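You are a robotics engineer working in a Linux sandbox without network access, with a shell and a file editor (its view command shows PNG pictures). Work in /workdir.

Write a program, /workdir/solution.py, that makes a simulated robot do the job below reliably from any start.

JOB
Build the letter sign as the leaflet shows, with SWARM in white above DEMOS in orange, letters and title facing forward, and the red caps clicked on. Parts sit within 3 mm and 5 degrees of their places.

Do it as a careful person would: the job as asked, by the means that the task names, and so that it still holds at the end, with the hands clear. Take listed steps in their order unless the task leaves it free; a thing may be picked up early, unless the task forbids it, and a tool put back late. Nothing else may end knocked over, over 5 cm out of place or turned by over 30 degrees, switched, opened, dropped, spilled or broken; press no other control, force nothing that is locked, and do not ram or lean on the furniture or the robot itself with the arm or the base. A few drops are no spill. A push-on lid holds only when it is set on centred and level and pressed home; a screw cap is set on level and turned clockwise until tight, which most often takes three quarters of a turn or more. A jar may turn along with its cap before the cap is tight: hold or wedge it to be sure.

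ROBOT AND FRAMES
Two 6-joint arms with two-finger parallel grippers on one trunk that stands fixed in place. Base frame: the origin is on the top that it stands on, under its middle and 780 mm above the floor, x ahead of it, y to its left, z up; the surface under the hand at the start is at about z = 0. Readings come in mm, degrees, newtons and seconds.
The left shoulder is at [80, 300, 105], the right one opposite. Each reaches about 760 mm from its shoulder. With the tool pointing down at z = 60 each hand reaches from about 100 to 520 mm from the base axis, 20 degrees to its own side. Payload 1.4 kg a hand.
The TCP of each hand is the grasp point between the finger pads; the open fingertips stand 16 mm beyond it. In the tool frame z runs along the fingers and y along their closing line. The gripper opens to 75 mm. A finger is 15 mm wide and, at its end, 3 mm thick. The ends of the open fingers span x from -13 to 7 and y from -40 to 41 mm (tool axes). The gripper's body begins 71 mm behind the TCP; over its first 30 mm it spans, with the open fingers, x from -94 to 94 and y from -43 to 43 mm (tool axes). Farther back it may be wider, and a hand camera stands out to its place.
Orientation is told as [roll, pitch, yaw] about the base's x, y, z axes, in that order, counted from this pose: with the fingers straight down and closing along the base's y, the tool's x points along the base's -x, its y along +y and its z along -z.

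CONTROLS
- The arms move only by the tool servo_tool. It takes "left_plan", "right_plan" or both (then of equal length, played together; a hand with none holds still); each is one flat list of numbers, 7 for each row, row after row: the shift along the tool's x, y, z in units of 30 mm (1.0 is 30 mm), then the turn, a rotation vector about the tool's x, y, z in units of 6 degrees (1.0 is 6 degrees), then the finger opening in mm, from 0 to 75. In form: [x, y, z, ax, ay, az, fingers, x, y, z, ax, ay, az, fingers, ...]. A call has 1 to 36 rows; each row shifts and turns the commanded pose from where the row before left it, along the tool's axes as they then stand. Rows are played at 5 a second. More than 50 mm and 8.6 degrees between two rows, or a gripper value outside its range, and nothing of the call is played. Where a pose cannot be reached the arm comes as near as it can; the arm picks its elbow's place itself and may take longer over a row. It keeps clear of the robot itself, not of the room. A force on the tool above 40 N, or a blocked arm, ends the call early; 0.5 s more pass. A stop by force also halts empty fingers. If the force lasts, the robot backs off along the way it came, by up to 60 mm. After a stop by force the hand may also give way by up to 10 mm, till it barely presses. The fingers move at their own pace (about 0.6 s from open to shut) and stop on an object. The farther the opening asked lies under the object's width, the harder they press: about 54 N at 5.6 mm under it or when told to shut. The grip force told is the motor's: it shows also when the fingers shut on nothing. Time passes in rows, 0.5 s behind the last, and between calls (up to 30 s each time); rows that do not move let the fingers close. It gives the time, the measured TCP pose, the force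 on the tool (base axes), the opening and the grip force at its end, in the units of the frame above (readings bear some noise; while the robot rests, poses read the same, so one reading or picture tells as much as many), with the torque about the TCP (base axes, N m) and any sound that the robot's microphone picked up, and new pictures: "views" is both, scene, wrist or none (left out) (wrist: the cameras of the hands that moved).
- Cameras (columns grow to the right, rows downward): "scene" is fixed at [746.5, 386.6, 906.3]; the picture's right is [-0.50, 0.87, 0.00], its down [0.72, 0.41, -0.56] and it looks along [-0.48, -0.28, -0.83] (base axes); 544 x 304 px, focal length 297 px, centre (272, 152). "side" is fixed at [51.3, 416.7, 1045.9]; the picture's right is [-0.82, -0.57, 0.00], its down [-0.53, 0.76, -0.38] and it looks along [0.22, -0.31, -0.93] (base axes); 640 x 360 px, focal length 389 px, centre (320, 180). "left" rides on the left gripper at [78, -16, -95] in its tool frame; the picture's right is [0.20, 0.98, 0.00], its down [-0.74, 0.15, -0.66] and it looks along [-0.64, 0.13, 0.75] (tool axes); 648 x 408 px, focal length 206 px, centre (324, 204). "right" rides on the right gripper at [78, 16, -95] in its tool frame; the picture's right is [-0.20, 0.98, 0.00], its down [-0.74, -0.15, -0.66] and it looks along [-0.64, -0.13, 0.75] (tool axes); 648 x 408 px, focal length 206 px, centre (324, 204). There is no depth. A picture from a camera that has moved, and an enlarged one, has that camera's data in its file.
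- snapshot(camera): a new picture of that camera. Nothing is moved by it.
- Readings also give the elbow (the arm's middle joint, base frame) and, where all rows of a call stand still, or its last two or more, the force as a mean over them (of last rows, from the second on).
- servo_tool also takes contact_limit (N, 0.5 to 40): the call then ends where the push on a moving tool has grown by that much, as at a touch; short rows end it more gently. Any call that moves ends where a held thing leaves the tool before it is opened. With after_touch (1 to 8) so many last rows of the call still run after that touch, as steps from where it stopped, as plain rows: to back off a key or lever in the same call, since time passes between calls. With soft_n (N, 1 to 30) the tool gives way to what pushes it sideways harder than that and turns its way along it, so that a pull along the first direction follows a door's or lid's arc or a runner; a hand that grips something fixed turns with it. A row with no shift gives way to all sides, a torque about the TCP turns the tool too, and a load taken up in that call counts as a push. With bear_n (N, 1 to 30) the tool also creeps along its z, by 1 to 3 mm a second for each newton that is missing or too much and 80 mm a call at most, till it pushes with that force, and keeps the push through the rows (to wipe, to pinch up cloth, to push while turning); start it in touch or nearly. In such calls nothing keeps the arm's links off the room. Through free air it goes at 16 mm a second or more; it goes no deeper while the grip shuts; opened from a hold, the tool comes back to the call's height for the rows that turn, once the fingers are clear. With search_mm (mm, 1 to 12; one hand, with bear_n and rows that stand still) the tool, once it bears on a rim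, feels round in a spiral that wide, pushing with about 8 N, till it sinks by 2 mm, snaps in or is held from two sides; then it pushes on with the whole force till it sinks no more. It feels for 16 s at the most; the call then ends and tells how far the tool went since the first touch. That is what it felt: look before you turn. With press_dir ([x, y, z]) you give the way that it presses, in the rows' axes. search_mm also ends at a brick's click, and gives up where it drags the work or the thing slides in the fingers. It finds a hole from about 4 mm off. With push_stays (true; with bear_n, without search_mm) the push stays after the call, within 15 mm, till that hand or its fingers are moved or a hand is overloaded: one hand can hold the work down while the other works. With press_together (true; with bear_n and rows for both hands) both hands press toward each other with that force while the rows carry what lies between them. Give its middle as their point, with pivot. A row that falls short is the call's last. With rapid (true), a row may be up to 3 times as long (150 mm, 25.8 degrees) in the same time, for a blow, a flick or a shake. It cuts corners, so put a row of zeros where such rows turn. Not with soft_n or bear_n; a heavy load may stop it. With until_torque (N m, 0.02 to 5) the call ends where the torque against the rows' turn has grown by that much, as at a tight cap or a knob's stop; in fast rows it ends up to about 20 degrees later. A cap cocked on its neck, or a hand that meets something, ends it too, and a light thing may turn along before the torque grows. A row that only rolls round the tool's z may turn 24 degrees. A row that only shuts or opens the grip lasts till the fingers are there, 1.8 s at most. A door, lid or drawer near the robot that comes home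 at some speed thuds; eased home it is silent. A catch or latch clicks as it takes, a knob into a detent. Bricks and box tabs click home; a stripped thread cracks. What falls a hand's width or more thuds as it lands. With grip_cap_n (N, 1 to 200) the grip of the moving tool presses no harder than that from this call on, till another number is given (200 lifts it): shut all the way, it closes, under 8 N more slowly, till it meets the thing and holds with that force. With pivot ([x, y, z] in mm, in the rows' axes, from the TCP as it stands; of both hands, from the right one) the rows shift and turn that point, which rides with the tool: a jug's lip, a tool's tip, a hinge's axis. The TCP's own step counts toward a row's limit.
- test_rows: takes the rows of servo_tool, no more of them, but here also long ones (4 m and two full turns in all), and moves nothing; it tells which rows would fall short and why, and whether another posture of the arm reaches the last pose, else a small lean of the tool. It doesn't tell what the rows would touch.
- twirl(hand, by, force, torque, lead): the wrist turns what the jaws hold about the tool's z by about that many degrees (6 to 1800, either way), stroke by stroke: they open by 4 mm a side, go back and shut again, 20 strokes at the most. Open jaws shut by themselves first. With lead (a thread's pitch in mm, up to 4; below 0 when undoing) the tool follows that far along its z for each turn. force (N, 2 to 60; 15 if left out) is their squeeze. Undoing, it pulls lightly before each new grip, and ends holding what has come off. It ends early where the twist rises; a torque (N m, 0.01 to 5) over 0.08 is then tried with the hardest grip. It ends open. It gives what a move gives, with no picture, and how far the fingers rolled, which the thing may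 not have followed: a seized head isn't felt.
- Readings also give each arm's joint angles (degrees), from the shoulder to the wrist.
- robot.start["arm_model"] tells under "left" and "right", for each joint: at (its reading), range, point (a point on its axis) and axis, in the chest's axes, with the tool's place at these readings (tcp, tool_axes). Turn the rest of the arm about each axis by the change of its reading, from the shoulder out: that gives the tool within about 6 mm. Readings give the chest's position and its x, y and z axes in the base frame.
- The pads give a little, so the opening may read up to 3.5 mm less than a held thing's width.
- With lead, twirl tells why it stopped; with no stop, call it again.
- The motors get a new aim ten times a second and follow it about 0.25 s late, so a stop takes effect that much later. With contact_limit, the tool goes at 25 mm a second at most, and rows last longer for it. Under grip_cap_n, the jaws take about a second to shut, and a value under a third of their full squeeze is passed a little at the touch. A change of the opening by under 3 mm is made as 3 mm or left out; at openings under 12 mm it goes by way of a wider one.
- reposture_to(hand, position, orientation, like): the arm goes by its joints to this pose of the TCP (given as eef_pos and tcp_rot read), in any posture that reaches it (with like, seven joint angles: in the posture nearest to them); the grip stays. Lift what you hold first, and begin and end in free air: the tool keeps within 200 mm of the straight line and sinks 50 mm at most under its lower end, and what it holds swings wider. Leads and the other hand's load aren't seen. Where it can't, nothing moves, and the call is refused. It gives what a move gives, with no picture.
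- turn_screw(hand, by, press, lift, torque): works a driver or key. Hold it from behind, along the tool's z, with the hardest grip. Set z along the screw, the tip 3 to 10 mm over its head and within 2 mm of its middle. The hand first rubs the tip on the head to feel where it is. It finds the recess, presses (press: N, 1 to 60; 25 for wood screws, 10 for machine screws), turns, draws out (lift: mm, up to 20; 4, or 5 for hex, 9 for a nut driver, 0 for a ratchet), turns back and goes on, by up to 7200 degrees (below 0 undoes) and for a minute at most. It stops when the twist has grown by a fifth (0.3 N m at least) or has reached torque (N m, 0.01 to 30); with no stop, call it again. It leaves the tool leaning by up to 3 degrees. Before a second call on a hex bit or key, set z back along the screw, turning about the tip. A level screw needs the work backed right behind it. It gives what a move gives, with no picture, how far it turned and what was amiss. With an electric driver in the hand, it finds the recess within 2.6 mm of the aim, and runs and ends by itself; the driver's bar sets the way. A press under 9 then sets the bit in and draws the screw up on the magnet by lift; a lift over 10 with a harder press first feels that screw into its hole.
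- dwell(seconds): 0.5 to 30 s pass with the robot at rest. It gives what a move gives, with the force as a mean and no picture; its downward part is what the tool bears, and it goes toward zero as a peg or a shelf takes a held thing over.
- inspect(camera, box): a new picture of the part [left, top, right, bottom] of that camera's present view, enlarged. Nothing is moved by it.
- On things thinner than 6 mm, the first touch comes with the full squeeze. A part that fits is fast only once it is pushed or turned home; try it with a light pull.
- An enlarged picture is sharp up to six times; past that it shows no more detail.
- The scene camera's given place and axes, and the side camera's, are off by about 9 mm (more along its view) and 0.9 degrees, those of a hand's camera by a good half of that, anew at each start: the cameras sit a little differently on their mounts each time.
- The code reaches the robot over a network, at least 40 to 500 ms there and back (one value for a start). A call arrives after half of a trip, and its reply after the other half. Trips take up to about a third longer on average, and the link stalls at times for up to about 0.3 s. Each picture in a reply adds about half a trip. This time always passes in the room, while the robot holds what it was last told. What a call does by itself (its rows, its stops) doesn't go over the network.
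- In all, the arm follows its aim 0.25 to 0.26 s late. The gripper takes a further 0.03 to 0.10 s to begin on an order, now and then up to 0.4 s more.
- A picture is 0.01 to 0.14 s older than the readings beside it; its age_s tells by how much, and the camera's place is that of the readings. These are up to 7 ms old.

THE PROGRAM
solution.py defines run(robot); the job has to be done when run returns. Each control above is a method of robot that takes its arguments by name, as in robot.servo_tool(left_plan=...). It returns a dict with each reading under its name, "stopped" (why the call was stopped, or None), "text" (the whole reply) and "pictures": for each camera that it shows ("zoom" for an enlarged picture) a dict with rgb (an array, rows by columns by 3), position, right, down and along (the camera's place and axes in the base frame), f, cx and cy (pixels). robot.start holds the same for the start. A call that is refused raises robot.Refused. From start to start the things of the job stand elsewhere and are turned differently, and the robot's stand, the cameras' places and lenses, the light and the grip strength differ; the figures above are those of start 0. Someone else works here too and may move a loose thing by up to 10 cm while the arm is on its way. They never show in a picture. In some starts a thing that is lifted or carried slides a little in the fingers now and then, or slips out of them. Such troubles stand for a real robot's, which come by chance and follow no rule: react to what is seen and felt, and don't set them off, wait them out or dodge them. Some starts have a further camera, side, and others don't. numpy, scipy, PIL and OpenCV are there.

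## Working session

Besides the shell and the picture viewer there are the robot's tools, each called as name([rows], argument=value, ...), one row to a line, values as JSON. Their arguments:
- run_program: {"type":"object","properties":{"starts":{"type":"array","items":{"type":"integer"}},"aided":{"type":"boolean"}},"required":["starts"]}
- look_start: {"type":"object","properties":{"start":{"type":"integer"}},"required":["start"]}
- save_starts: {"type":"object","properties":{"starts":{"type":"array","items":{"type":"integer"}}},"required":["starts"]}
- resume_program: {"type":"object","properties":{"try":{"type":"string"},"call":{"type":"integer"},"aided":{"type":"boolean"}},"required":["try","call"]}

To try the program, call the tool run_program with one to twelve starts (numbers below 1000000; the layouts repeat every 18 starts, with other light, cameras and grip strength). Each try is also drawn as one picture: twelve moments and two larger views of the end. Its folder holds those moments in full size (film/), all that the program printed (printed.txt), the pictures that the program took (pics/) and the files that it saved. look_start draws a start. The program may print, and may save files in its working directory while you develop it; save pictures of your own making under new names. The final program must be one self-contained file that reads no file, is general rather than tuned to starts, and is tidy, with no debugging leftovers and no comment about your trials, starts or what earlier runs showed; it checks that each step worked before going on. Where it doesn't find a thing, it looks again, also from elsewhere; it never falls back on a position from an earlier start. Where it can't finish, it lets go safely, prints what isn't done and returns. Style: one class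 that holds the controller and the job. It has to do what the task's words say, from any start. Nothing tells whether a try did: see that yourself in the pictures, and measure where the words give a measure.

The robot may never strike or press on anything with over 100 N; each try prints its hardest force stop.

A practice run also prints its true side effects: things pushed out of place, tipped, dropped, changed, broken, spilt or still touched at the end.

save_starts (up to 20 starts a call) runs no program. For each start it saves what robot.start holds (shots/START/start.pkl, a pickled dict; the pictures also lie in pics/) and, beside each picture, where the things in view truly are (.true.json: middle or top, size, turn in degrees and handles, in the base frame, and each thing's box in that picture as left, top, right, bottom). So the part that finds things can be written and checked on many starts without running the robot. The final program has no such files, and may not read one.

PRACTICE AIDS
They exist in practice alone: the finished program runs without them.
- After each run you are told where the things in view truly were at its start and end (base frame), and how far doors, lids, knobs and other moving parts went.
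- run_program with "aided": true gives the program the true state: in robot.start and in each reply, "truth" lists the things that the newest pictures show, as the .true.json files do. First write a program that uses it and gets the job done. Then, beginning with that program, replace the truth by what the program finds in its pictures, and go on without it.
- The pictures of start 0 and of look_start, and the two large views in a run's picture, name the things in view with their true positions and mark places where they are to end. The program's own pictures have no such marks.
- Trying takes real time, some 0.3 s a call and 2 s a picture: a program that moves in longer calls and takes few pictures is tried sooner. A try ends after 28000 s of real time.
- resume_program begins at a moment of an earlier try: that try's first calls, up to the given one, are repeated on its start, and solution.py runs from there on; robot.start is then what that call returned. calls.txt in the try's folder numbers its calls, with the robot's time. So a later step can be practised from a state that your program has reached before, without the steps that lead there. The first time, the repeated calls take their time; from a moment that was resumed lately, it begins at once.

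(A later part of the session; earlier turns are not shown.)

```bash
cd /workdir; cat src/p1*.py; cat src/p7*.py
```

```text
"""Builds the letter sign with two arms, guided by the cameras on their hands.

The hands first survey the table. The parts are recognised by their outlines, and the same pictures
calibrate the arms. Then the parts are moved in the leaflet's order. Each is measured before the grip,
in the hand and over its seat, and checked once it is let go.

Lengths are in mm, joint angles in degrees, poses are 4 x 4 matrices, and a twist is a small shift and
a small turn (radians) along a frame's own axes. A part's frame has its origin in the middle of its
underside, x in the reading direction, y to the back and z up.
"""
import itertools
from types import SimpleNamespace

import cv2
import numpy as np
from scipy.linalg import block_diag
from scipy.spatial import cKDTree
from scipy.spatial.transform import Rotation

# Records are equal only to themselves, so they can be looked up in lists.
Record = type("Record", (SimpleNamespace,), {"__eq__": object.__eq__, "__ne__": object.__ne__, "__hash__": object.__hash__})
SIDES = ("left", "right")
BOARD_TOP = 6.0
DEGREE = np.pi / 180
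UP = np.array([0, 0, 1.0])


# ---------------------------------------------------------------- poses

def shift(x=0.0, y=0.0, z=0.0):
    pose = np.eye(4)
    pose[:3, 3] = x, y, z
    return pose


def turn(axis, degrees):
    """A turn about x (0), y (1) or z (2); an array of angles gives an array of poses."""
    angle = np.radians(degrees)
    pose = np.zeros(np.shape(angle) + (4, 4))
    a, b = (axis + 1) % 3, (axis + 2) % 3
    pose[..., axis, axis] = pose[..., 3, 3] = 1
    pose[..., a, a] = pose[..., b, b] = np.cos(angle)
    pose[..., b, a] = np.sin(angle)
    pose[..., a, b] = -pose[..., b, a]
    return pose


def inverse(pose):
    back = np.array(pose)
    back[..., :3, :3] = np.swapaxes(pose[..., :3, :3], -1, -2)
    back[..., :3, 3:] = -back[..., :3, :3] @ pose[..., :3, 3:]
    return back


def carry(pose, points):
    """Points of a frame as seen from outside it."""
    return np.asarray(points, float) @ np.swapaxes(pose[..., :3, :3], -1, -2) + (
        pose[:3, 3] if pose.ndim == 2 else pose[..., None, :3, 3])


def from_twist(twist):
    pose = shift(*twist[:3])
    pose[:3, :3] = cv2.Rodrigues(np.array(twist[3:], float))[0]
    return pose


def to_twist(pose):
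    return np.r_[pose[:3, 3], Rotation.from_matrix(pose[:3, :3]).as_rotvec()]


def adjoint(pose):
    """Turns a twist of the frame at this pose into a twist of the outer frame."""
    x, y, z = pose[:3, 3]
    out = np.zeros((6, 6))
    out[:3, :3] = out[3:, 3:] = pose[:3, :3]
    out[:3, 3:] = np.array([[0, -z, y], [z, 0, -x], [-y, x, 0]]) @ pose[:3, :3]
    return out


def spread(pose, across, height, tilt, yaw):
    """The covariance of a frame's twist, from doubts told along the room's axes (mm and degrees)."""
    into = np.kron(np.eye(2), pose[:3, :3].T)
    return into @ doubts([across, across, height], [tilt, tilt, yaw]) @ into.T


def between(start, end, count):
    """Poses on the straight way to end, without start."""
    twist = to_twist(inverse(start) @ end)
    return np.array([start @ from_twist(twist * (i + 1) / count) for i in range(count)])


def doubts(mm, degrees):
    """The covariance of a frame's twist, from doubts told along its own axes."""
    return np.diag(np.r_[np.broadcast_to(mm, 3), np.broadcast_to(degrees, 3) * DEGREE] ** 2)


def lattice(*axes):
    return np.stack(np.meshgrid(*axes, indexing="ij"), -1).reshape(-1, len(axes))


def unit(vectors):
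    return vectors / (np.linalg.norm(vectors, axis=-1, keepdims=True) + 1e-9)


def ramp(value, low, high):
    return np.clip((value - low) / (high - low), 0, 1)


def yaw_of(pose):
    return np.degrees(np.arctan2(pose[1, 0], pose[0, 0]))


def tilt_of(pose):
    return np.degrees(np.arccos(np.clip(pose[..., 2, 2], -1, 1)))


# ---------------------------------------------------------------- the arms

DOWN = np.diag([-1.0, 1, -1, 1])
SHOULDER = {"left": np.array([60.0, 300, 105]), "right": np.array([60.0, -300, 105])}
JOINT_SIGN = {"left": np.array([-1, 1, 1, 1, 1, 1]), "right": np.array([1, 1, 1, 1, -1, -1])}
JOINT_AXES = (2, 1, 1, 1, 0, 2)
LINKS = (shift(20), shift(z=264), shift(245, 0, 60), shift(z=-74), shift(), shift(-44, 0, -166.3) @ DOWN)
LOWEST = np.array([-148.0, -88, -88, -178, -88, -118])
HIGHEST = np.array([148.0, 118, 85, -2, 88, 118])
# The play of each joint's gear, to either side (degrees), and its stiffness (N mm a degree).
PLAY = np.array([0.16, 0.04, 0.015, 0.09, 0.085, 0.03])
STIFFNESS = np.array([80, 80, 80, 10, 10, 10]) * 1000 * DEGREE


def joint_frames(side, joints):
    """The frames of the six joints and of the tool."""
    joints = np.asarray(joints, float)
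    frame, frames = shift(*SHOULDER[side]), []
    for i, (axis, link) in enumerate(zip(JOINT_AXES, LINKS)):
        frames.append(frame @ turn(axis, joints[..., i]))
        frame = frames[-1] @ link
    return frames + [frame]


def forward(side, joints):
    return joint_frames(side, joints)[-1]


def backward(side, tool):
    """The elbow-up joint angles for tool poses; NaN where they are out of reach."""
    wrist = tool[..., :3, 3] + tool[..., :3, :3] @ [-44, 0, -166.3] - SHOULDER[side]
    swing = np.degrees(np.arctan2(wrist[..., 1], wrist[..., 0]))
    hand = turn(2, -swing) @ tool @ DOWN
    pitch = np.arctan2(hand[..., 0, 2], hand[..., 2, 2])
    out = np.hypot(wrist[..., 0], wrist[..., 1]) - 20 + 74 * np.sin(pitch)
    up = wrist[..., 2] + 74 * np.cos(pitch)
    upper, fore = 264, np.hypot(245, 60)
    cosine = (out ** 2 + up ** 2 - upper ** 2 - fore ** 2) / (2 * upper * fore)
    bend = np.arccos(np.where(abs(cosine) < 1, cosine, np.nan))
    lift = np.arctan2(out, up) - np.arctan2(fore * np.sin(bend), upper + fore * np.cos(bend))
    elbow = bend - np.arctan2(245, 60)
    roll = -np.arcsin(np.clip(hand[..., 1, 2], -1, 1))
    twirl = np.arctan2(hand[..., 1, 0], hand[..., 1, 1])
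    return np.degrees(np.stack([swing * DEGREE, lift, elbow, pitch - lift - elbow, roll, twirl], -1))


def joint_room(joints):
    """Degrees left to the nearest limit; a nearly stretched elbow counts as one."""
    room = np.minimum(joints - LOWEST, HIGHEST - joints).min(-1)
    return np.nan_to_num(np.minimum(room, joints[..., 2] + 62), nan=-90)


def tool_jacobian(side, joints):
    """The tool's twist for one radian of each joint."""
    frames = joint_frames(side, joints)
    back = inverse(frames[-1])
    return np.stack([adjoint(back @ frame)[:, 3 + axis] for frame, axis in zip(frames, JOINT_AXES)], 1)


def dead_band(joints):
    """How far friction and play keep each moving joint behind its command."""
    return PLAY + [0.24, 0.55 + 0.0095 * max(joints[1], 0), 0.45, 0.45, 0.45, 0.3]


def parked(side):
    return np.array([8.0 if side == "left" else -8.0, -22, 5, -22, 0, 0])


def row_share(start, end, mm, degrees):
    """How many rows of this size the way between two poses takes."""
    twist = to_twist(inverse(start) @ end)
    return max(np.linalg.norm(twist[:3]) / mm, np.linalg.norm(twist[3:]) / DEGREE / degrees)


def read_tool(reply, side):
    pose = shift(*reply[side + "_eef_pos"])
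    pose[:3, :3] = Rotation.from_euler("xyz", reply[side + "_tcp_rot"], degrees=True).as_matrix()
    return pose @ DOWN


def read_joints(reply, side):
    """The joint angles, taken from the tool's pose, whose reading is the finer one."""
    told = np.array(reply[side + "_joint angles"])[[0, 1, 3, 4, 5, 6]] - [0, 0, 90, 90, 90, 0]
    told = told * JOINT_SIGN[side]
    solved = backward(side, read_tool(reply, side))
    return solved if np.abs(told - solved).max() < 0.5 else told


# ---------------------------------------------------------------- the hands

# A finger's cross-sections: z, x from, x to and thickness. y counts outward from the pad.
FINGER = np.array([(16.2, -6.5, 5.2, 2.7), (-12.3, -30, 6.2, 6.8), (-38, -51, 6.4, 17.2), (-52, -94, 6.4, 24.7),
                   (-66, -94, 6.4, 24.7)])
WIDE_OPEN = 75


def hand_skin():
    """Points on a shut hand, and the way that each goes for a millimetre of opening."""
    finger = []
    for z in (16.2, *range(11, -67, -7)):
        far, near, thick = (np.interp(-z, -FINGER[:, 0], column) for column in FINGER.T[1:])
        finger += [(x, thick, z) for x in np.linspace(far, near, int((near - far) / 8) + 2)] + [(far, 0, z), (near, 0, z)]
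    body = [lattice(np.linspace(-94, 12, 14), np.linspace(-43, 43, 11), [-60]),
            lattice(np.linspace(-94, 12, 6), [-43, 0, 43], [-78, -95]),
            lattice(np.linspace(22, 93, 8), np.linspace(-29, 29, 7), [-82]), lattice([40, 66, 93], [-29, 0, 29], [-110]),
            lattice([-84, -44, -4], [-40, 0, 40], [-150, -200])]
    points = np.vstack([finger, np.array(finger) * [1, -1, 1], *body])
    moves = np.zeros_like(points)
    moves[:2 * len(finger), 1] = np.repeat([0.5, -0.5], len(finger))
    return points, moves


SKIN, SKIN_MOVES = hand_skin()
FAR = 30.0


def skin_at(opening):
    return SKIN + SKIN_MOVES * np.asarray(opening)[..., None, None]


def clearances(clouds, boxes):
    """The distance, up to FAR, of each cloud of points from each box, given as (pose, half its size)."""
    points = clouds.reshape(-1, 3).astype("f4")
    x, y, z = points.T.copy()
    least = np.full((len(boxes), len(clouds)), FAR)
    for row, (pose, half) in zip(least, boxes):
        middle, reach = pose[:3, 3].tolist(), (abs(pose[:3, :3]) @ half + FAR).tolist()
        near = np.flatnonzero((z < middle[2] + reach[2]) & (abs(x - middle[0]) < reach[0]) & (abs(y - middle[1]) < reach[1]))
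        gaps = abs((points[near] - middle) @ pose[:3, :3]).T - np.reshape(half, (3, 1))
        np.minimum.at(row, near // clouds.shape[1], np.linalg.norm(gaps.clip(0), axis=0) + gaps.max(0).clip(None, 0))
    return least.T

    # ------------------------------------------------------------ room to move in

    def tools_at(self, arm, joints):
        """Where the tool truly is at these readings."""
        pose = self.pose(arm.links[0].parent)
        for i, (link, before, axis) in enumerate(zip(arm.links, (np.eye(4), *LINKS), JOINT_AXES)):
            pose = pose @ before @ turn(axis, joints[..., i]) @ link.error
        return pose @ (arm.flange.step @ arm.flange.error @ arm.tool.error)

    def joints_for(self, arm, tools, rounds=4):
        """The readings at which the tool truly has these poses; NaN where they are out of reach."""
        joints = backward(arm.side, tools)
        for _ in range(rounds):
            joints = backward(arm.side, forward(arm.side, joints) @ inverse(self.tools_at(arm, joints)) @ tools)
        return joints

    def part_boxes(self, without=()):
        return [(pose @ place, half) for shape, pose in self.bodies([self.board, *without]) for place, half in shape.boxes]

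    def obstacles(self, arm, without=(), ground=True):
        """The boxes that a hand keeps clear of. The other arm counts as parked."""
        behind = self.site @ shift(0, BOARD.shape.size[1] / 2 + 10) @ turn(0, 60)
        boxes = [(behind @ shift(0, 250, -100), (900, 250, 100)), (shift(0, 0, 500), (68, 48, 500))]
        for sign, each in zip((1, -1), self.arms):
            foot = shift(*self.pose(each.links[0].parent)[:2, 3])
            boxes += [(self.site @ shift(sign * (self.half_width + 100)), (100, 900, 900)), (foot, (40, 105, 4)), (foot, (50, 50, 140))]
        other = self.arms[arm is self.arms[0]]
        frames = joint_frames(other.side, parked(other.side))
        boxes += [(frames[-1] @ shift(0, 0, -110), (95, 62, 127)), (frames[2] @ shift(122, 0, 30), (160, 45, 65))]
        if ground:
            boxes += [(shift(z=-100), (2000, 2000, 100)), (self.site @ shift(z=3), BOARD.shape.size / 2)]
        return boxes + self.part_boxes([arm.holds, *without, *self.ignored])

    def cloud(self, arm):
        """Points on a hand and on what it holds, in the tool's frame."""
        if not arm.holds:
            return skin_at(arm.opening)
        points = arm.holds.kind.shape.points
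        return np.vstack([skin_at(arm.width), carry(arm.holds.step @ arm.holds.error, points[::len(points) // 160 + 1])])

    def way_out(self, arm, tool, away, least=0):
        """How far the hand has to go from this pose, in this direction, to be in the clear."""
        distances = np.arange(least, least + 100, 4.0)
        tools = np.array([shift(*away * distance) @ tool for distance in distances])
        room = clearances(carry(tools, self.cloud(arm)), self.obstacles(arm)).min(1).clip(None, 13)
        reached = np.minimum.accumulate(joint_room(self.joints_for(arm, tools))) > 1.5
        return distances[np.argmax(np.where(reached, room, -np.inf))]

    # ------------------------------------------------------------ moving

    def servo(self, arm, rows, **options):
        self.note(self.robot.servo_tool(**{arm.side + "_plan": np.ravel(rows).tolist()}, **options))
        self.snapped |= any(sound in str(self.reply.get("heard")) for sound in ("snap", "click"))
        stopped = self.reply["stopped"]
        if stopped or options:
            self.rejoin(arm, arm.joints)
        if arm.holds and self.reply[arm.side + "_opening"] < arm.width - 6:
            part, arm.holds = arm.holds, None
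            self.lose(part)
            raise RuntimeError(f"the {part.kind.name} slipped out of the fingers")
        if stopped and not options:
            raise RuntimeError(stopped)

    def play(self, arm, way):
        """Commands these postures, one a row."""
        rows, way = [], np.clip(way, LOWEST + 0.3, HIGHEST - 0.3)
        for pose in shift(*arm.lead) @ forward(arm.side, way):
            for step in between(arm.aim, pose, int(row_share(arm.aim, pose, 48, 8.3)) + 1):
                twist, arm.aim = to_twist(inverse(arm.aim) @ step), step
                rows.append([*twist[:3] / 30, *twist[3:] / DEGREE / 6, arm.opening])
        arm.command = way[-1]
        for first in range(0, len(rows), 36):
            self.servo(arm, rows[first:first + 36])

    def rejoin(self, arm, joints):
        """Goes to a posture by its absolute pose, after which the command is known exactly."""
        tool = forward(arm.side, joints)
        self.note(self.robot.reposture_to(
            hand=arm.side, position=tool[:3, 3].tolist(), like=list(self.reply[arm.side + "_joint angles"]),
            orientation=Rotation.from_matrix((tool @ DOWN)[:3, :3]).as_euler("xyz", degrees=True).tolist()))
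        arm.command, arm.aim, arm.lead = joints, tool, np.zeros(3)

    def force(self, arm):
        return np.linalg.norm(self.reply[arm.side + "_force"])

    def yielding(self, arm, newtons, point=(0, 0, 0)):
        """How far the joints give way to an upward force at a point of the tool."""
        force = self.pose(arm.tool)[2, :3] * newtons
        return tool_jacobian(arm.side, arm.joints).T @ np.r_[force, np.cross(point, force)] / STIFFNESS

    def sag(self, arm):
        """How much the command has to be ahead for the weight of a held part."""
        if not arm.holds:
            return np.zeros(6)
        return self.yielding(arm, arm.holds.kind.weight, carry(arm.holds.step @ arm.holds.error, arm.holds.kind.shape.middle))

    def follow(self, arm, way, directions):
        """Goes along these postures, with each joint's command ahead by its dead band.
        What the arm still lacks at the end, in free air, goes into the next commands."""
        self.play(arm, way + self.sag(arm) + arm.bias + directions * dead_band(way[-1]))
        surplus = (way[-1] - arm.joints) * (abs(np.atleast_2d(directions)[-1]) > 0.9)
        lack = (forward(arm.side, way[-1]) - forward(arm.side, arm.joints))[:3, 3]
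        if self.force(arm) < 4.5 and abs(surplus).max() < 2.5:
            arm.bias = (arm.bias + 0.07 * surplus.clip(-0.6, 0.6)).clip(-0.4, 0.4)
            arm.lead = (arm.lead + 0.15 * lack + 0.4 * (lack - lack.clip(-1.8, 1.8)) * [1, 1, lack[2] > 0]).clip(-10, 10)

    def glide(self, arm, tool, step=7):
        """Goes straight to a pose."""
        start = self.pose(arm.tool)
        way = self.joints_for(arm, between(start, tool, int(row_share(start, tool, step, step / 4)) + 1))
        if not joint_room(way).min() > 0:
            raise RuntimeError("the pose is out of reach")
        move = way[-1] - arm.joints
        self.follow(arm, way[[*range(len(way)), -1]], np.sign(move) * ramp(abs(move), 0.02, 0.12))

    def arch(self, arm, goal):
        """A way to a posture that keeps clear of everything, and high where it can."""
        ends, cloud, boxes = np.array([arm.joints, goal]), self.cloud(arm), self.obstacles(arm)
        share = np.linspace(0, 1, 50)[:, None]
        blend = np.hstack([(1 - share) ** 3, 3 * share * (1 - share) ** 2, 3 * share ** 2 * (1 - share), share ** 3])
        lifts = sorted(itertools.product((0, 10, 22, 40), repeat=2), key=sum)
        best, least = None, np.inf
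        for i, lift in enumerate(lifts + lifts[4:] * 4):
            bends = ends - np.outer(lift, [0, 1, 0, 0, 0, 0]) + (i >= len(lifts)) * CHANCE.normal(size=(2, 6)) * [8, 5, 12, 12, 10, 30]
            way = blend @ np.array([ends[0], *bends.clip(LOWEST + 2, HIGHEST - 2), ends[1]])
            clouds = carry(self.tools_at(arm, way), cloud)
            gone = np.r_[0, np.cumsum(np.linalg.norm(np.diff(clouds, axis=0), axis=2).max(1))]
            lack = 0
            height = clouds[..., 2].min(1)
            for room, wanted, weight in ((clearances(clouds, boxes).min(1), 24, 1), (height, 70, 0.1), (height - self.floor, 24, 0.5)):
                asked = np.minimum(room[0] + 0.2 * gone, room[-1] + 0.2 * (gone[-1] - gone)).clip(None, wanted + 2) - 2
                lack += weight * (asked - room).max().clip(0)
            if lack < least:
                best, least = way, lack
            if lack <= i / 20:
                break
        if least > 16:
            raise RuntimeError("no clear way was found")
        return best

    def travel(self, arm, goal):
        """Goes to a posture through free air. The other arm is parked first."""
        self.note(self.reply)
        if arm is not self.busy:
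            self.travel(self.busy, parked(self.busy.side))
        if arm is not self.busy or np.linalg.norm(arm.lead) > 3:
            self.busy = arm
            self.rejoin(arm, arm.joints + self.sag(arm))
        way = self.arch(arm, goal)
        tools = forward(arm.side, way)
        speed = (30, 7) if arm.holds else (42, 7.8)
        rows = np.r_[0, np.cumsum([row_share(*pair, *speed) + 1e-6 for pair in zip(tools, tools[1:])])]
        steps = np.cumsum([0.3, 0.7, *[1] * max(0, int(rows[-1]) - 1), 0.7, 0.3, 0])
        way = np.array([np.interp(steps / steps[-1] * rows[-1], rows, angles) for angles in way.T]).T
        directions = np.tanh(np.diff(way[:-1], axis=0, prepend=[arm.joints]) / 0.05)
        self.follow(arm, way, directions[[*range(len(directions)), -1]])
        arm.links_at = read_joints(self.reply, arm.side) - PLAY * directions[-1]
        self.note(self.reply)
        shortfall = row_share(forward(arm.side, arm.joints), tools[-1], 8, 2.5)
        if shortfall > 1:
            self.rejoin(arm, arm.joints)
        if shortfall > 2:
            raise RuntimeError("the arm fell short of its goal")

    def relax(self, arm):
        """Commands the posture that the arm has, so that it presses on nothing."""
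        self.play(arm, [arm.joints + self.sag(arm) + arm.bias])

    def set_fingers(self, arm, opening):
        """Opens or shuts the fingers with the arm slack, and tells their opening."""
        self.relax(arm)
        arm.opening = min(opening, WIDE_OPEN)
        self.play(arm, [arm.command] * 2)
        return self.reply[arm.side + "_opening"]

    def withdraw(self, arm, least=0):
        """Lifts what the hand holds, or draws the empty fingers back."""
        tool = self.pose(arm.tool)
        away = UP if arm.holds else -tool[:3, 2]
        distance = self.way_out(arm, tool, away, least)
        if distance:
            self.glide(arm, shift(*away * distance) @ tool, 10)
```

```bash
cd /workdir; cat src/p5*.py src/p8*.py
```

```text
# ---------------------------------------------------------------- the robot and its job

JOINT_OFFSETS = (0.5, 0.6, 0.6, 2.5, 1.2, 2.5)
DETOUR = 5
PARTS_HEIGHT, SIGN_HEIGHT = 125, 140
CERTAIN = np.zeros((6, 6))
WANDER = doubts(0.6, 0.17)
PICTURE_FLOOR = doubts(0.15, 0.2)
SIZE_DOUBT = 0.5


class SignBuilder:
    """Arms and parts are frames in one tree, and one Kalman filter holds the doubts about all of them."""

    def __init__(self, robot):
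        self.robot, self.reply = robot, robot.start
        self.frames, self.doubt = [], np.zeros((0, 0))
        self.arms = [self.add_arm(side) for side in SIDES]
        self.busy, self.parts, self.board = self.arms[0], [], None
        self.site, self.half_width, self.floor = shift(290) @ turn(2, -90), 450, 0
        self.mishaps, self.lost, self.ignored, self.phantoms, self.leeway = [], [], [], [], 0
        self.seats, self.seat, self.troubled, self.snapped = sign_seats(), None, False, False

    # ------------------------------------------------------------ what is known

    def add_frame(self, parent, step, doubt, **facts):
        """A frame's pose is its parent's, then its step as planned or read, then its error as estimated."""
        count = len(self.doubt)
        frame = Record(parent=parent, step=step, error=np.eye(4), slot=slice(count, count + 6), **facts)
        self.doubt = np.pad(self.doubt, (0, 6))
        self.doubt[frame.slot, frame.slot] = doubt
        self.frames.append(frame)
        return frame

    def add_arm(self, side):
        links = [self.add_frame(None, shift(*SHOULDER[side]), doubts(6, 0.5))]
        for axis, offset in zip(JOINT_AXES, JOINT_OFFSETS):
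            links.append(self.add_frame(links[-1], None, doubts(0.3, 0.1 + offset * np.eye(3)[axis])))
        flange = self.add_frame(links[-1], LINKS[-1], doubts(1, 0.5))
        picture = self.reply["pictures"][side]
        lens = open_view(picture, opening=WIDE_OPEN, mount=inverse(read_tool(self.reply, side)) @ camera_pose(picture))
        mask_hand(lens)
        arm = Record(side=side, links=links[1:], flange=flange, tool=self.add_frame(flange, np.eye(4), WANDER),
                     joints=np.zeros(6), links_at=read_joints(self.reply, side),
                     command=None, aim=None, bias=np.zeros(6), lead=np.zeros(3),
                     opening=WIDE_OPEN, holds=None, width=0, lens=lens, gains=1, vantages=vantages(side))
        self.set_joints(arm, arm.links_at)
        return arm

    def set_joints(self, arm, joints):
        """Takes a reading in. What was seen of the tool's wander fades with the way that the arm went."""
        for link, before, axis, angle in zip(arm.links, (np.eye(4), *LINKS), JOINT_AXES, joints):
            link.step = before @ turn(axis, angle)
        gone = np.linalg.norm(joints - arm.joints)
        kept, slot = np.exp(-gone / 30 - 0.1 * min(gone, 1)), arm.tool.slot
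        arm.joints, arm.tool.error = joints, from_twist(to_twist(arm.tool.error) * kept)
        self.doubt[slot] *= kept
        self.doubt[:, slot] *= kept
        self.doubt[slot, slot] += (1 - kept ** 2) * WANDER

    def note(self, reply):
        """Takes a reply in. A link stays where it is while its motor turns within the play."""
        self.reply = reply
        for arm in self.arms:
            motors = read_joints(reply, arm.side)
            arm.links_at = arm.links_at.clip(motors - PLAY, motors + PLAY)
            self.set_joints(arm, arm.links_at)

    def pose(self, frame):
        local = frame.step @ frame.error
        return local if frame.parent is None else self.pose(frame.parent) @ local

    def lever(self, frame):
        """How the errors of all frames turn into a twist of this one."""
        lever, below = np.zeros((6, len(self.doubt))), np.eye(4)
        while frame is not None:
            lever[:, frame.slot] = adjoint(inverse(below))
            below, frame = frame.step @ frame.error @ below, frame.parent
        return lever

    def correct(self, change):
        for frame in self.frames:
            frame.error = frame.error @ from_twist(change[frame.slot])

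    def settle(self, part, parent, pose, doubt):
        """Lets a part ride on another frame from now on, at this pose in the room."""
        part.parent, part.error = parent, np.eye(4)
        part.step = pose if parent is None else inverse(self.pose(parent)) @ pose
        self.doubt[part.slot] = self.doubt[:, part.slot] = 0
        self.doubt[part.slot, part.slot] = doubt

    def bodies(self, without=()):
        return [(part.kind.shape, self.pose(part)) for part in self.parts if part not in without]

    def measure(self, view, part, slack=CERTAIN, wander=CERTAIN):
        """Fits one part to a view; None if the view shows too little of it.
        slack: how far the part may have shifted; wander: doubt about the tool that holds for this view alone."""
        tool, pose = view.arm.tool, self.pose(part)
        seen = sight(view, part.kind.shape, pose, self.bodies([part, self.board]))
        if seen is None:
            return None
        onto = adjoint(inverse(pose) @ self.pose(tool))
        depth = np.r_[carry(inverse(pose), view.pose[:3, 3]) * SIZE_DOUBT / part.kind.shape.radius, 0, 0, 0]
        lever = self.lever(part) - onto @ self.lever(tool)
        floor = PICTURE_FLOOR + np.outer(depth, depth) + onto @ wander @ onto.T
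        found = fit([seen], pose, lever @ self.doubt @ lever.T + floor + slack)
        soften = np.linalg.inv(np.eye(6) + found.information @ floor)
        return Record(lever=lever, twist=found.twist, support=found.support[0].mean(),
                      information=soften @ found.information, pull=soften @ found.pull)

    def fuse(self, measures):
        """Learns from the measures that agree with each other."""
        if not measures:
            return
        levers, informations = (np.array([getattr(m, name) for m in measures]) for name in ("lever", "information"))
        twists, pulls = np.array([m.twist for m in measures]), np.array([m.pull for m in measures])
        weights = trust = ramp(np.array([m.support for m in measures]), 0.25, 0.5)
        for patience in (400, 100, 30, 15, 15):
            information = np.vstack(levers).T @ np.vstack(informations * weights[:, None, None] @ levers)
            doubt = np.linalg.solve(np.eye(len(self.doubt)) + self.doubt @ information, self.doubt)
            change = doubt @ np.vstack(levers).T @ (pulls * weights[:, None]).ravel()
            left = twists - levers @ change
            weights = trust / (1 + np.einsum("mi,mij,mj->m", left, informations, left) / patience) ** 2
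        self.correct(change)
        self.doubt = (doubt + doubt.T) / 2

    def study(self, view, parts, restless=()):
        """Learns from one view, and tells how well it bears out each part that it shows.
        restless: parts that may have moved, each with a guess at the move and the doubt about that guess."""
        self.revisit(view)
        measures, moves = {part: measure for part in parts if (measure := self.measure(view, part))}, {}
        to_beat = {part: measure.support + 0.06 for part, measure in measures.items()}
        for part, guess, slack in restless:
            before, part.error = part.error, part.error @ guess
            moved = part in measures and self.measure(view, part, slack)
            if moved and moved.support > to_beat[part]:
                measures[part], to_beat[part], moves[part] = moved, moved.support, (part.error, slack)
            part.error = before
        for part, (error, slack) in moves.items():
            part.error = error
            self.doubt[part.slot, part.slot] += slack
        self.fuse(list(measures.values()))
        self.revisit(view)
        return {part: measure.support for part, measure in measures.items()}

    def calibrate(self, views, rounds):
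        """Learns from many views at once. Each round starts from the last one's poses, but doubts them anew."""
        start = self.doubt.copy()
        for _ in range(rounds):
            self.doubt, measures = 0.85 * self.doubt + 0.15 * start, []
            for view in views:
                self.revisit(view)
                for part in self.parts:
                    measures.append(self.measure(view, part, wander=WANDER))
                    if measures[-1]:
                        measures[-1].lever[:, view.arm.tool.slot] = 0
            self.doubt = start.copy()
            self.fuse([m for m in measures if m])

    def revisit(self, view):
        """Sets the arm's frames back to the moment of a view."""
        self.set_joints(view.arm, view.joints)
        view.pose = self.pose(view.arm.tool) @ view.mount

    def align_views(self, views):
        """Calibrates the arms roughly, so that the blue and the wood lie in the same places in all views."""
        prior, total = np.linalg.inv(self.doubt), np.zeros(len(self.doubt))
        for blur in (3, 3, 2, 2, 1.2, 1.2, 0.8, 0.8):
            levers, information, pull = [], prior.copy(), -prior @ total
            for view in views:
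                self.revisit(view)
                levers.append(adjoint(self.pose(view.arm.tool)) @ self.lever(view.arm.tool))
            levers = np.vstack(levers)
            for colour, height in (("blue", BOARD_TOP + 11), ("wood", BOARD_TOP)):
                points = ground_grid(7) + [0, 0, height]
                values, weights, slopes = [], [], []
                for view in views:
                    value, weight = ground_map(view, points, colour)
                    shown = cv2.GaussianBlur((weight > 0).astype("f4"), None, blur)
                    value = cv2.GaussianBlur(value * (weight > 0), None, blur) / (shown + 1e-6)
                    rays = points - view.pose[:3, 3]
                    slope = np.dstack([*np.gradient(value, 7), 0 * value])
                    slope[..., 2] = -(slope * rays).sum(2) / rays[..., 2]
                    values.append(value.ravel())
                    weights.append((weight * ramp(shown, 0.7, 0.95)).ravel())
                    slopes.append(np.dstack([slope, np.cross(points, slope)]).reshape(-1, 6))
                values, weights, slopes = np.array(values), np.array(weights), np.array(slopes)
                gaps = values - (values * weights).sum(0) / (weights.sum(0) + 1e-6)
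                weights = weights / (1 + (gaps / 0.25) ** 2)
                gaps = values - (values * weights).sum(0) / (weights.sum(0) + 1e-6)
                weighted = slopes * weights[..., None]
                shared = np.hstack(weighted) / np.sqrt(weights.sum(0) + 1e-6)[:, None]
                own = block_diag(*np.swapaxes(weighted, 1, 2) @ slopes)
                information += levers.T @ (own - shared.T @ shared) @ levers
                pull += levers.T @ np.einsum("vgi,vg->vi", weighted, gaps).ravel()
            change = np.linalg.solve(information, pull)
            self.correct(change)
            total += change
        self.doubt = np.linalg.inv(information)
        for view in views:
            self.revisit(view)


    # ------------------------------------------------------------ choosing grasps

    def goal(self, seat):
        """A seat's pose in the room. A rail on the risers follows their pins."""
        pose = (self.pose(seat.on.part) if seat.on.part else self.goal(seat.on)) @ seat.pose
        if seat.pins and all(pin.part for pin in seat.pins):
            left, right = (carry(inverse(pose) @ self.pose(pin.part), [0, 0, 95]) for pin in seat.pins)
            pose = pose @ shift(*(left + right)[:2] / 2) @ turn(2, (right - left)[1] / (2 * PIN_X) / DEGREE)
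        return pose

    def grasp_costs(self, arm, part, poses, grasps, seat=None):
        """The cost of each grasp on a part at each of these poses; infinite where the hand can't be there."""
        tools = poses[:, None] @ grasps.poses
        lean = 180 - tilt_of(tools)
        steepest = 62 if seat is None else 19 if seat.kind is CAP else 32
        costs = np.where(lean < steepest, grasps.costs + 3 * (lean / steepest) ** 2, np.inf)
        at = np.nonzero(lean < steepest)
        room = joint_room(self.joints_for(arm, tools[at], 1))
        for above in (shift(z=seat.depth + 14 if seat else 20) @ tools[at], tools[at] @ shift(z=-30)):
            room = np.minimum(room, joint_room(self.joints_for(arm, above, 1)))
        costs[at] += np.where(room > 2.5 - self.leeway / 3, 3 * ramp(room, 12, 2.5) ** 2, np.inf)
        boxes, left = self.obstacles(arm, [part]), np.argwhere(np.isfinite(costs))
        for first in range(0, len(left), 2000):
            at = tuple(left[first:first + 2000].T)
            skins = skin_at(grasps.widths[at[1]] + 2 * (RELEASE_GAP if seat else FINGER_GAP))
            gaps = clearances(carry(tools[at], skins), boxes)
            costs[at] += np.where(gaps.min(1) > 1 - self.leeway, ((9 - gaps).clip(0) ** 2).sum(1) / 16, np.inf)
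        for culprit, tool in self.mishaps:
            if culprit is arm:
                costs += 4 * (np.linalg.norm(tools[..., :3, 3] - tool[:3, 3], axis=-1) < 40) * ramp(
                    (tools[..., :3, :3] * tool[:3, :3]).sum((-1, -2)), 2.6, 3)
        return costs

    def free_spots(self, part):
        """Open, level places to put a part down: some that both arms reach, and some for each arm alone."""
        spots = self.tiles(30, 15) @ np.eye(2, 3)
        spots[:, 2] = self.ground(spots)
        rim = spots[:, None] + circle(min(2 * part.kind.shape.radius, 110) + 12) @ np.eye(2, 3)
        spots = spots[np.ptp(self.ground(rim), axis=1) == 0]
        discs = spots[:, None] + np.vstack([circle(size)[::2] for size in (30, 70, 120, 170)]) @ np.eye(2, 3) + 10 * UP
        gaps = clearances(discs.reshape(-1, 1, 3), self.obstacles(self.busy, [part], False)).min(1).reshape(len(spots), -1)
        merit = gaps.clip(0).mean(1) - 100 * (gaps[:, :24].min(1) < 5)
        reach = np.array([np.linalg.norm((spots - SHOULDER[side])[:, :2], axis=1) for side in SIDES])
        chosen = []
        for strain in [(reach.max(0) - 380).clip(0)] * 4 + list((abs(reach - 330) - 50).clip(0)):
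            chosen.append(spots[np.argmax(merit - strain / 8)])
            merit -= 100 * (np.linalg.norm(spots - chosen[-1], axis=1) < 50)
        return chosen

    def stages(self, part):
        """Poses in which a part can be put down on the way, and slightly tilted ones from which it drops into these."""
        kind, upright = part.kind, tilt_of(self.pose(part)) < 30
        rests = [kind.rests[0]]
        if not upright:
            rests.append(max(kind.rests, key=lambda rest: rest[2, :3] @ self.pose(part)[2, :3]))
        if rests[-1][2, 2] < -0.5:
            rests.append(kind.rests[1])
        level = np.array([shift(*spot) @ yaw @ rest for spot in self.free_spots(part) for rest in rests
                          for yaw in turn(2, np.arange(0, 360, 15 if upright else 30))])
        points = kind.shape.points[::len(kind.shape.points) // 100 + 1]
        level = level[clearances(carry(level, points), self.obstacles(self.busy, [part], False)).min(1) > 10]
        poses = level @ turn(0, [0] if upright else [0, -12, 12])[:, None]
        lowest = carry(poses, kind.shape.points)[..., 2].min(-1)
        poses[..., 2, 3] += lowest[0] - lowest
        return poses

    def places(self, part, detours):
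        """Where a part may be let go, with the cost still to come from there, and each arm's least cost of each grasp.
        A part whose turn has not come may only be put down."""
        kind, places = part.kind, []
        seat = next(seat for seat in self.seats if seat.kind is kind and not seat.part)
        for (height, tilt, cost), alike in itertools.product(seat.releases, kind.alike):
            local = shift(z=height) @ turn(0, tilt) @ alike
            places.append(Record(seat=seat, local=local, pose=self.goal(seat) @ local, cost=cost))
        poses, ahead = np.array([place.pose for place in places]), np.array([[place.cost] for place in places])
        onward = np.array([(self.grasp_costs(arm, part, poses, kind.grasps, seat) + ahead).min(0) for arm in self.arms])
        roundabout = np.full_like(onward, np.inf)
        if seat is not self.seat:
            places, onward = [], onward.clip(None, 20)
        poses = self.stages(part) if detours else np.zeros(0)
        if poses.size:
            costs = np.array([self.grasp_costs(arm, part, poses.reshape(-1, 4, 4), kind.grasps) for arm in self.arms])
            costs = costs.reshape(2, *poses.shape[:2], -1)
            for _ in range(3):
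                ahead = DETOUR + (costs[:, 0] + onward[:, None]).min((0, 2)) + (np.arange(len(poses)) > 0)[:, None]
                roundabout = (costs + ahead[..., None]).min((1, 2))
                onward = np.minimum(onward, roundabout)
            places += [Record(seat=None, pose=poses[at], rest=poses[0, at[1]], cost=min(cost, 100))
                       for at, cost in np.ndenumerate(ahead)]
        return places, onward if seat is self.seat else roundabout

    def choose_grasp(self, parts):
        """The one of these parts, the arm and the grasp that lead to the part's seat at the least cost."""
        offers = []
        for detours in (False, True):
            for part in parts:
                kind, onward = part.kind, self.places(part, detours)[1]
                for arm, ahead in zip(self.arms, onward):
                    costs = self.grasp_costs(arm, part, self.pose(part) @ kind.alike, kind.grasps) + ahead
                    alike, grasp = np.unravel_index(costs.argmin(), costs.shape)
                    offers.append(Record(cost=costs.min(), part=part, arm=arm, width=kind.grasps.widths[grasp],
                                         alike=kind.alike[alike], pose=kind.alike[alike] @ kind.grasps.poses[grasp]))
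            best = min(offers, key=lambda offer: offer.cost)
            if best.cost < DETOUR + 3:
                break
        return best

    def hindrances(self, parts, cost):
        """The loose parts that make it much harder to bring one of these parts to its seat."""
        spots = np.array([self.goal(self.seat), *map(self.pose, parts)])[:, :3, 3]
        near = [part for part in self.loose() if part not in parts
                and np.linalg.norm(spots - self.pose(part)[:3, 3], axis=1).min() < 140 + part.kind.shape.radius]
        self.ignored, found = near, []
        least = self.choose_grasp(parts).cost
        for part in near if least < cost - DETOUR else ():
            self.ignored = [other for other in near if other is not part]
            if self.choose_grasp(parts).cost > least + 2.5:
                found.append(part)
        self.ignored = []
        return found

    def next_grasp(self):
        """The grasp on a part for the present seat, or on one that has to make way for it."""
        parts = self.loose(self.seat.kind)
        grasp = self.choose_grasp(parts)
        if grasp.cost > 9 and (hindrances := self.hindrances(parts, grasp.cost)):
            clearing = self.choose_grasp(hindrances)
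            grasp = clearing if np.isfinite(clearing.cost) else grasp
        if np.isinf(grasp.cost):
            for part in parts:
                self.mistrust(part)
            raise RuntimeError(f"no grasp on the {self.seat.kind.name} leads to its seat")
        return grasp

    def has_slid(self, part):
        """Whether a held part has slid too far for its camera, which sees it edge-on, to place it by."""
        corners = part.kind.shape.corners
        return part.kind not in (RAIL, RISER) and np.linalg.norm(carry(part.error, corners) - corners, axis=1).max() > 6

    def last_places(self, arm):
        """Places to let go with the fingers straight down, however the part lies in them."""
        tools = np.array([shift(*spot) @ yaw @ DOWN for spot in self.free_spots(arm.holds) for yaw in turn(2, np.arange(0, 360, 30))])
        tools[:, 2, 3] += self.cloud(arm)[:, 2].max() + 3
        return [Record(seat=None, pose=pose, rest=pose, cost=200) for pose in tools @ arm.holds.step @ arm.holds.error]

    def choose_place(self, arm):
        """Where the hand best lets go of what it holds."""
        grasp = Record(poses=inverse(arm.holds.step @ arm.holds.error)[None], widths=np.array([arm.width]), costs=np.zeros(1))
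        offers = [(np.inf, None)]
        for detours in (False, True):
            places = self.places(arm.holds, detours)[0] + (self.last_places(arm) if detours else [])
            for group in ([place for place in places if place.seat], [place for place in places if not place.seat]):
                if group and not (group[0].seat and self.has_slid(arm.holds)):
                    costs = self.grasp_costs(arm, arm.holds, np.array([place.pose for place in group]), grasp, group[0].seat)
                    offers += [(cost + place.cost, place) for cost, place in zip(costs[:, 0], group)]
            cost, place = min(offers, key=lambda offer: offer[0])
            if cost < DETOUR + 3:
                break
        if place is None:
            raise RuntimeError(f"there is no place to put the {arm.holds.kind.name}")
        return place
```

```bash
cd /workdir; cat src/p9*.py
```

```text
    # ------------------------------------------------------------ the job

    def watch(self, arm, points, restless, wide=False):
        """Looks at these points, and tells how well each part in view is borne out. wide: look all round first."""
        supports = self.study(self.look(arm), [part for part in self.parts if part is not arm.holds], restless) if wide else {}
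        for part, support in self.study(self.look(arm, points), self.parts, restless).items():
            supports[part] = max(support, supports.get(part, 0))
        return supports

    def miss(self, arm, tool, away, points):
        """How far these points of the tool lie beside their line to the given pose."""
        errors = carry(self.pose(arm.tool), points) - carry(tool, points)
        return np.linalg.norm(errors - np.outer(errors @ away, away), axis=1).max()

    def grip_doubt(self, part, mm, degrees):
        """The doubt about a held part that may have moved by this much along the pads."""
        onto = adjoint(inverse(part.step @ part.error))
        return onto @ doubts([mm, 0.3, mm], [0.6, degrees, 0.4]) @ onto.T

    def pick(self, grasp):
        arm, part = grasp.arm, grasp.part
        arm.opening = min(grasp.width + 2 * FINGER_GAP, WIDE_OPEN)
        tool = self.pose(part) @ grasp.pose
        self.mishaps.append((arm, tool))
        hover = self.way_out(arm, tool, -tool[:3, 2], 12)
        self.travel(arm, self.joints_for(arm, tool @ shift(z=-hover)))
        self.doubt[part.slot, part.slot] += self.sliding_doubt(part, 0.7)
        for i, back in enumerate((hover - 5, hover - 8, hover - 9, 0)):
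            pose = self.pose(part)
            points = carry(pose, part.kind.shape.corners.clip(-40, 100) if part.kind is not RAIL else RAIL.shape.corners)
            if self.watch(arm, points, [(part, np.eye(4), self.sliding_doubt(part, 4))], i == 0).get(part, 0) < 0.35:
                self.mishaps.pop()
                self.mistrust(part)
                raise RuntimeError(f"the {part.kind.name} is not where it was")
            tool = self.pose(part) @ grasp.pose
            if back == 0 or self.miss(arm, tool, tool[:3, 2], [[0, 0, 16]]) < 1.8:
                break
            self.glide(arm, tool @ shift(z=-back))
        for near in (2.2, 2.2, 4):
            self.glide(arm, tool)
            if np.linalg.norm((self.pose(arm.tool) - tool)[:3, 3]) < near:
                break
        else:
            self.mistrust(part)
            raise RuntimeError(f"the fingers met something beside the {part.kind.name}")
        if not -4.5 < self.set_fingers(arm, 0) - grasp.width < 3:
            self.set_fingers(arm, grasp.width + 2 * FINGER_GAP)
            self.mistrust(part)
            raise RuntimeError(f"the {part.kind.name} was not gripped")
        self.mishaps.pop()
        offset = to_twist(inverse(self.pose(arm.tool)) @ tool) * [1, 0, 1, 0, 1, 0]
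        pose = self.pose(arm.tool) @ from_twist(offset) @ inverse(grasp.pose) @ grasp.alike
        self.settle(part, arm.tool, pose, 0)
        self.doubt[part.slot, part.slot] = self.grip_doubt(part, 0.8, 1.2)
        arm.holds, arm.width, part.strikes = part, grasp.width, 0
        self.withdraw(arm, 8)

    def watch_load(self, arm, points, others=(), wide=False):
        """Like watch; the held part may have slid down between the fingers, or been pushed round in them."""
        part = arm.holds
        down = -self.pose(part)[2, :3]
        for slides, mm, degrees in (((3, 6.5, 10, 14), 1.2, 2.5), ((0, 10), 5, 12)):
            slack = self.grip_doubt(part, mm, degrees)
            supports = self.watch(arm, points, [(part, shift(*down * slide), slack) for slide in slides] + list(others), wide)
            if supports.get(part, 0) > (0.5 if part.kind.colour == "red" else 0.38):
                break
        return supports

    def tool_for(self, arm, place):
        pose = self.goal(place.seat) @ place.local if place.seat else place.pose
        return pose @ inverse(arm.holds.step @ arm.holds.error)

    def let_go(self, arm, parent, pose, doubt, gap):
        part = arm.holds
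        self.relax(arm)
        arm.holds = None
        self.settle(part, parent, pose, doubt)
        self.set_fingers(arm, arm.width + 2 * gap)
        self.withdraw(arm, 15)

    def put_down(self, arm, place):
        """Puts the held part down on the way to its seat."""
        part, tool = arm.holds, self.tool_for(arm, place)
        self.mishaps.append((arm, tool))
        self.travel(arm, self.joints_for(arm, shift(z=self.way_out(arm, tool, UP, 12)) @ tool))
        self.watch_load(arm, carry(self.pose(part), part.kind.shape.corners), wide=True)
        for height in (4, -2, -6, -10):
            self.glide(arm, shift(z=height) @ self.tool_for(arm, place))
            error = (self.pose(part) - place.pose)[:3, 3]
            if error[2] > height + 7 or (height < 0 and error[2] < 3 and not self.has_slid(part)):
                break
        if error[2] > 8 and len(self.mishaps) < 4:
            raise RuntimeError(f"something is under the {part.kind.name}")
        self.mishaps.pop()
        pose, part.sure = shift(*error[:2]) @ place.rest, abs(error[2]) < 4 and place.cost < 200 and not self.has_slid(part)
        self.let_go(arm, None, pose, self.resting_doubt(part.kind, pose, 2), FINGER_GAP)

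    def line_up(self, arm, place):
        """Brings the held part over its seat, just above the rim."""
        part, seat, base = arm.holds, place.seat, self.seats[0].part
        rim = seat.depth - place.local[2, 3]
        self.doubt[base.slot, base.slot] += doubts([0.6, 0.6, 0.3], [0.1, 0.1, 0.15])
        for i, gap in enumerate((8, 4.5, 3, 5, 3, None)):
            corners = part.kind.shape.corners
            points = np.vstack([carry(self.pose(part), corners), carry(self.goal(seat) @ shift(z=seat.depth), corners[::2] * 1.3)])
            supports = self.watch_load(arm, points, [(base, np.eye(4), doubts([3, 3, 1], [0.5, 0.3, 1]))] * (i == 0), i == 0)
            if supports.get(part, 0) < 0.33:
                raise RuntimeError(f"the {part.kind.name} is not seen well in the hand")
            if self.has_slid(part):
                raise RuntimeError(f"the {part.kind.name} has slid in the fingers")
            if i == 0 and max(supports.get(other.part, 0) for other in self.seats) < 0.35:
                base.sure = False
                raise RuntimeError("the sign is not where it was")
            tool, up = self.tool_for(arm, place), self.goal(seat)[:3, 2]
            feet = carry(part.step @ part.error, corners[::2])
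            if gap is None or (i > 1 and self.miss(arm, tool, up, feet) < 0.9):
                return tool, up, rim
            self.glide(arm, shift(*up * (rim + gap)) @ tool)

    def height_over(self, arm, tool, up):
        """How far the held part's highest corner is above where it would be with the tool at this pose."""
        feet = carry(arm.holds.step @ arm.holds.error, arm.holds.kind.shape.corners[::2])
        return ((carry(self.pose(arm.tool), feet) - carry(tool, feet)) @ up).max()

    def feel_in(self, arm, tool, up):
        """Bears on the seat's rim and feels round till the held part sinks in. Gives the tool's pose over the place found."""
        self.relax(arm)
        self.servo(arm, [0] * 6 + [arm.opening], bear_n=10, search_mm=4, press_dir=(-up @ tool[:3, :3]).tolist())
        aside = (self.pose(arm.tool) - tool)[:3, 3]
        return shift(*aside - up * (aside @ up)) @ tool

    def press_home(self, arm, tool, up):
        """Presses a cap on, harder each time, till it snaps. The command allows for how the joints give way."""
        joints = self.joints_for(arm, tool)
        for newtons in (7, 16, 24, 31, 38):
            if self.snapped or abs(self.height_over(arm, tool, up)) > 4.5 or self.force(arm) > 30:
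                break
            self.play(arm, np.linspace(arm.command, joints + self.yielding(arm, -newtons), 5)[1:])
        self.play(arm, np.linspace(arm.command, joints, 5)[1:])
        if self.snapped or abs(self.height_over(arm, tool, up)) > 4.5:
            return self.snapped
        self.glide(arm, shift(*up * 7) @ self.pose(arm.tool))
        return self.height_over(arm, tool, up) < 2

    def enter(self, arm, tool, up, rim, feel):
        """Lowers the held part into its seat, and tells whether it went home. feel: feel for the seat if it sticks."""
        self.snapped = False
        for height in ([rim - 9] if rim > 14 else []) + [-1.5]:
            limit = max(height, 0) + min(3.5, rim / 2)
            self.glide(arm, shift(*up * height) @ tool, 4)
            if self.height_over(arm, tool, up) > limit and self.force(arm) < 5:
                self.glide(arm, shift(*up * (height - 3.5)) @ tool, 4)
            if self.height_over(arm, tool, up) > limit and feel and arm.holds.kind is not RAIL:
                tool = self.feel_in(arm, tool, up)
            if self.height_over(arm, tool, up) > limit and not self.snapped:
                return False
        return arm.holds.kind is not CAP or self.press_home(arm, tool, up)

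    def insert(self, arm, place):
        """Puts the held part into its seat, lets go and checks it."""
        part, seat, tool = arm.holds, place.seat, self.tool_for(arm, place)
        self.mishaps.append((arm, tool))
        up = self.goal(seat)[:3, 2]
        self.travel(arm, self.joints_for(arm, shift(*up * self.way_out(arm, tool, up, seat.depth - place.local[2, 3] + 12)) @ tool))
        for feel in (False, part.kind is CAP, True):
            tool, up, rim = self.line_up(arm, place)
            if self.enter(arm, tool, up, rim, feel):
                break
            self.glide(arm, shift(*up * (rim + 14)) @ tool)
            self.doubt[part.slot, part.slot] += self.grip_doubt(part, 1, 1.5)
        else:
            raise RuntimeError(f"the {seat.name} does not go in")
        self.mishaps.pop()
        self.let_go(arm, seat.on.part, self.goal(seat), doubts([0.5, 0.5, 0.2], [0.3, 15 / part.kind.shape.radius, 30 / part.kind.shape.radius]), RELEASE_GAP)
        seat.part = part
        self.verify(seat, arm)

    def verify(self, seat, arm):
        """Looks at a part in its seat, if need be from other sides too."""
        points, views = carry(self.pose(seat.part), seat.kind.shape.corners), []
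        others = self.tour(self.arms, points.mean(0)[None], None, 3, 0.3)
        for arm in itertools.chain([arm], (view.arm for view in others)):
            self.study(self.look(arm), self.parts)
            views.append(self.look(arm, points))
            if self.study(views[-1], self.parts).get(seat.part, 0) > 0.48:
                return
        if not self.sits_right(seat, views):
            raise RuntimeError(f"the {seat.name} does not sit right")

    def sits_right(self, seat, views, twins=()):
        """Whether these views show a part in its seat, rather than beside it, on its rim or as one of these twins.
        If they don't, the part counts as loose again."""
        part, kind, pose = seat.part, seat.kind, self.pose(seat.part)
        guesses = [(pose, 0.5)] + [(pose @ twin, 0.5) for twin in twins] + [(shift(z=seat.depth * i / 2) @ pose, 3) for i in range(3)]
        finds = [judge(views, kind, guess, doubts(mm, mm * 100 / kind.shape.radius), self.bodies([part, self.board]))
                 for guess, mm in guesses]
        found = max(finds, key=lambda find: find.merit + (find is finds[0]) * (8 + abs(find.merit) / 4))
        seen = found.score > 0.33 or found.merit > 0
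        if seen and np.linalg.norm(carry(found.pose, kind.shape.corners) - carry(pose, kind.shape.corners), axis=1).max() < 3:
            return True
        seat.part = None
        self.settle(part, None, found.pose, doubts(1, 100 / kind.shape.radius))
        if not seen:
            self.lose(part)
        return False

    def fell_in(self, seat):
        """Whether a part that was lost over its seat lies in it or on it. A cap there is still loose."""
        part, lost = self.add_part(seat.kind, self.goal(seat), fresh=False), list(self.lost)
        self.settle(part, seat.on.part, self.goal(seat), doubts(0.5, 30 / seat.kind.shape.radius))
        seat.part = part
        if self.sits_right(seat, self.close_ups([part])[0], seat.kind.twins[1:2]) and seat.kind is CAP:
            seat.part = None
            self.settle(part, None, self.pose(part), doubts(1, 3))
        self.lost = lost
        return part in self.parts

    def review(self):
        """Checks that the letters and the title of the finished sign are still in their seats, facing forward."""
        seats = [seat for seat in self.seats if seat.part and seat.kind.face == 1]
        for seat, album in zip(seats, self.close_ups([seat.part for seat in seats])):
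            if album and not self.sits_right(seat, album, seat.kind.twins[1:3 - len(seat.kind.alike)]):
                print(f"The {seat.name} has to be put in again.")

    def loaded(self):
        return next((arm for arm in self.arms if arm.holds), None)

    def advance(self):
        """Takes the next step toward filling the present seat."""
        self.note(self.reply)
        unsure, loaded = [part for part in self.loose() if not part.sure], self.loaded()
        if not self.seats[0].part.sure:
            self.find_sign()
        elif loaded:
            place = self.choose_place(loaded)
            (self.insert if place.seat else self.put_down)(loaded, place)
        elif unsure:
            self.confirm(unsure)
        elif self.lost:
            kind, near = self.lost.pop()
            over_seat = kind is self.seat.kind and near is not None and np.hypot(*(near - self.goal(self.seat)[:3, 3])[:2]) < 25
            if kind in self.missing(kind.colour) and not (over_seat and self.fell_in(self.seat)):
                self.search(kind, near)
        elif not self.loose(self.seat.kind):
            self.search(self.seat.kind)
        else:
            self.pick(self.next_grasp())

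    def attempt(self, step):
        """Takes a step, and tells whether it worked. After one that did not, the hand first draws back."""
        try:
            if self.troubled:
                self.troubled, self.floor = False, 0
                self.withdraw(self.busy)
            step()
        except Exception as error:
            print(f"Trying again: {error}")
            self.troubled = True
        return not self.troubled

    def fill(self, seat):
        """Works at a seat till it is filled. With each trouble, the hand may come a little closer to things."""
        self.seat, self.mishaps, troubles = seat, [], 0
        for _ in range(50):
            self.leeway = min(troubles * 0.7, 3)
            troubles += not self.attempt(self.advance)
            if seat.part or troubles > 12:
                break
        return bool(seat.part)

    def rest(self):
        """Puts down what the hand still holds, and parks the arm."""
        self.seat = None
        if loaded := self.loaded():
            self.put_down(loaded, self.choose_place(loaded))
        self.travel(self.busy, parked(self.busy.side))

    def build(self):
        surveyed = any(self.attempt(self.survey) for _ in range(3))
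        for _ in range(3 * surveyed):
            if not all(self.fill(seat) for seat in self.seats if not seat.part):
                break
            if self.attempt(self.review) and all(seat.part for seat in self.seats):
                break
        any(self.attempt(self.rest) for _ in range(4))
        undone = [seat.name for seat in self.seats if not seat.part]
        print("Not done: " + ", ".join(undone) if undone else "The sign is built.")


def run(robot):
    SignBuilder(robot).build()
```

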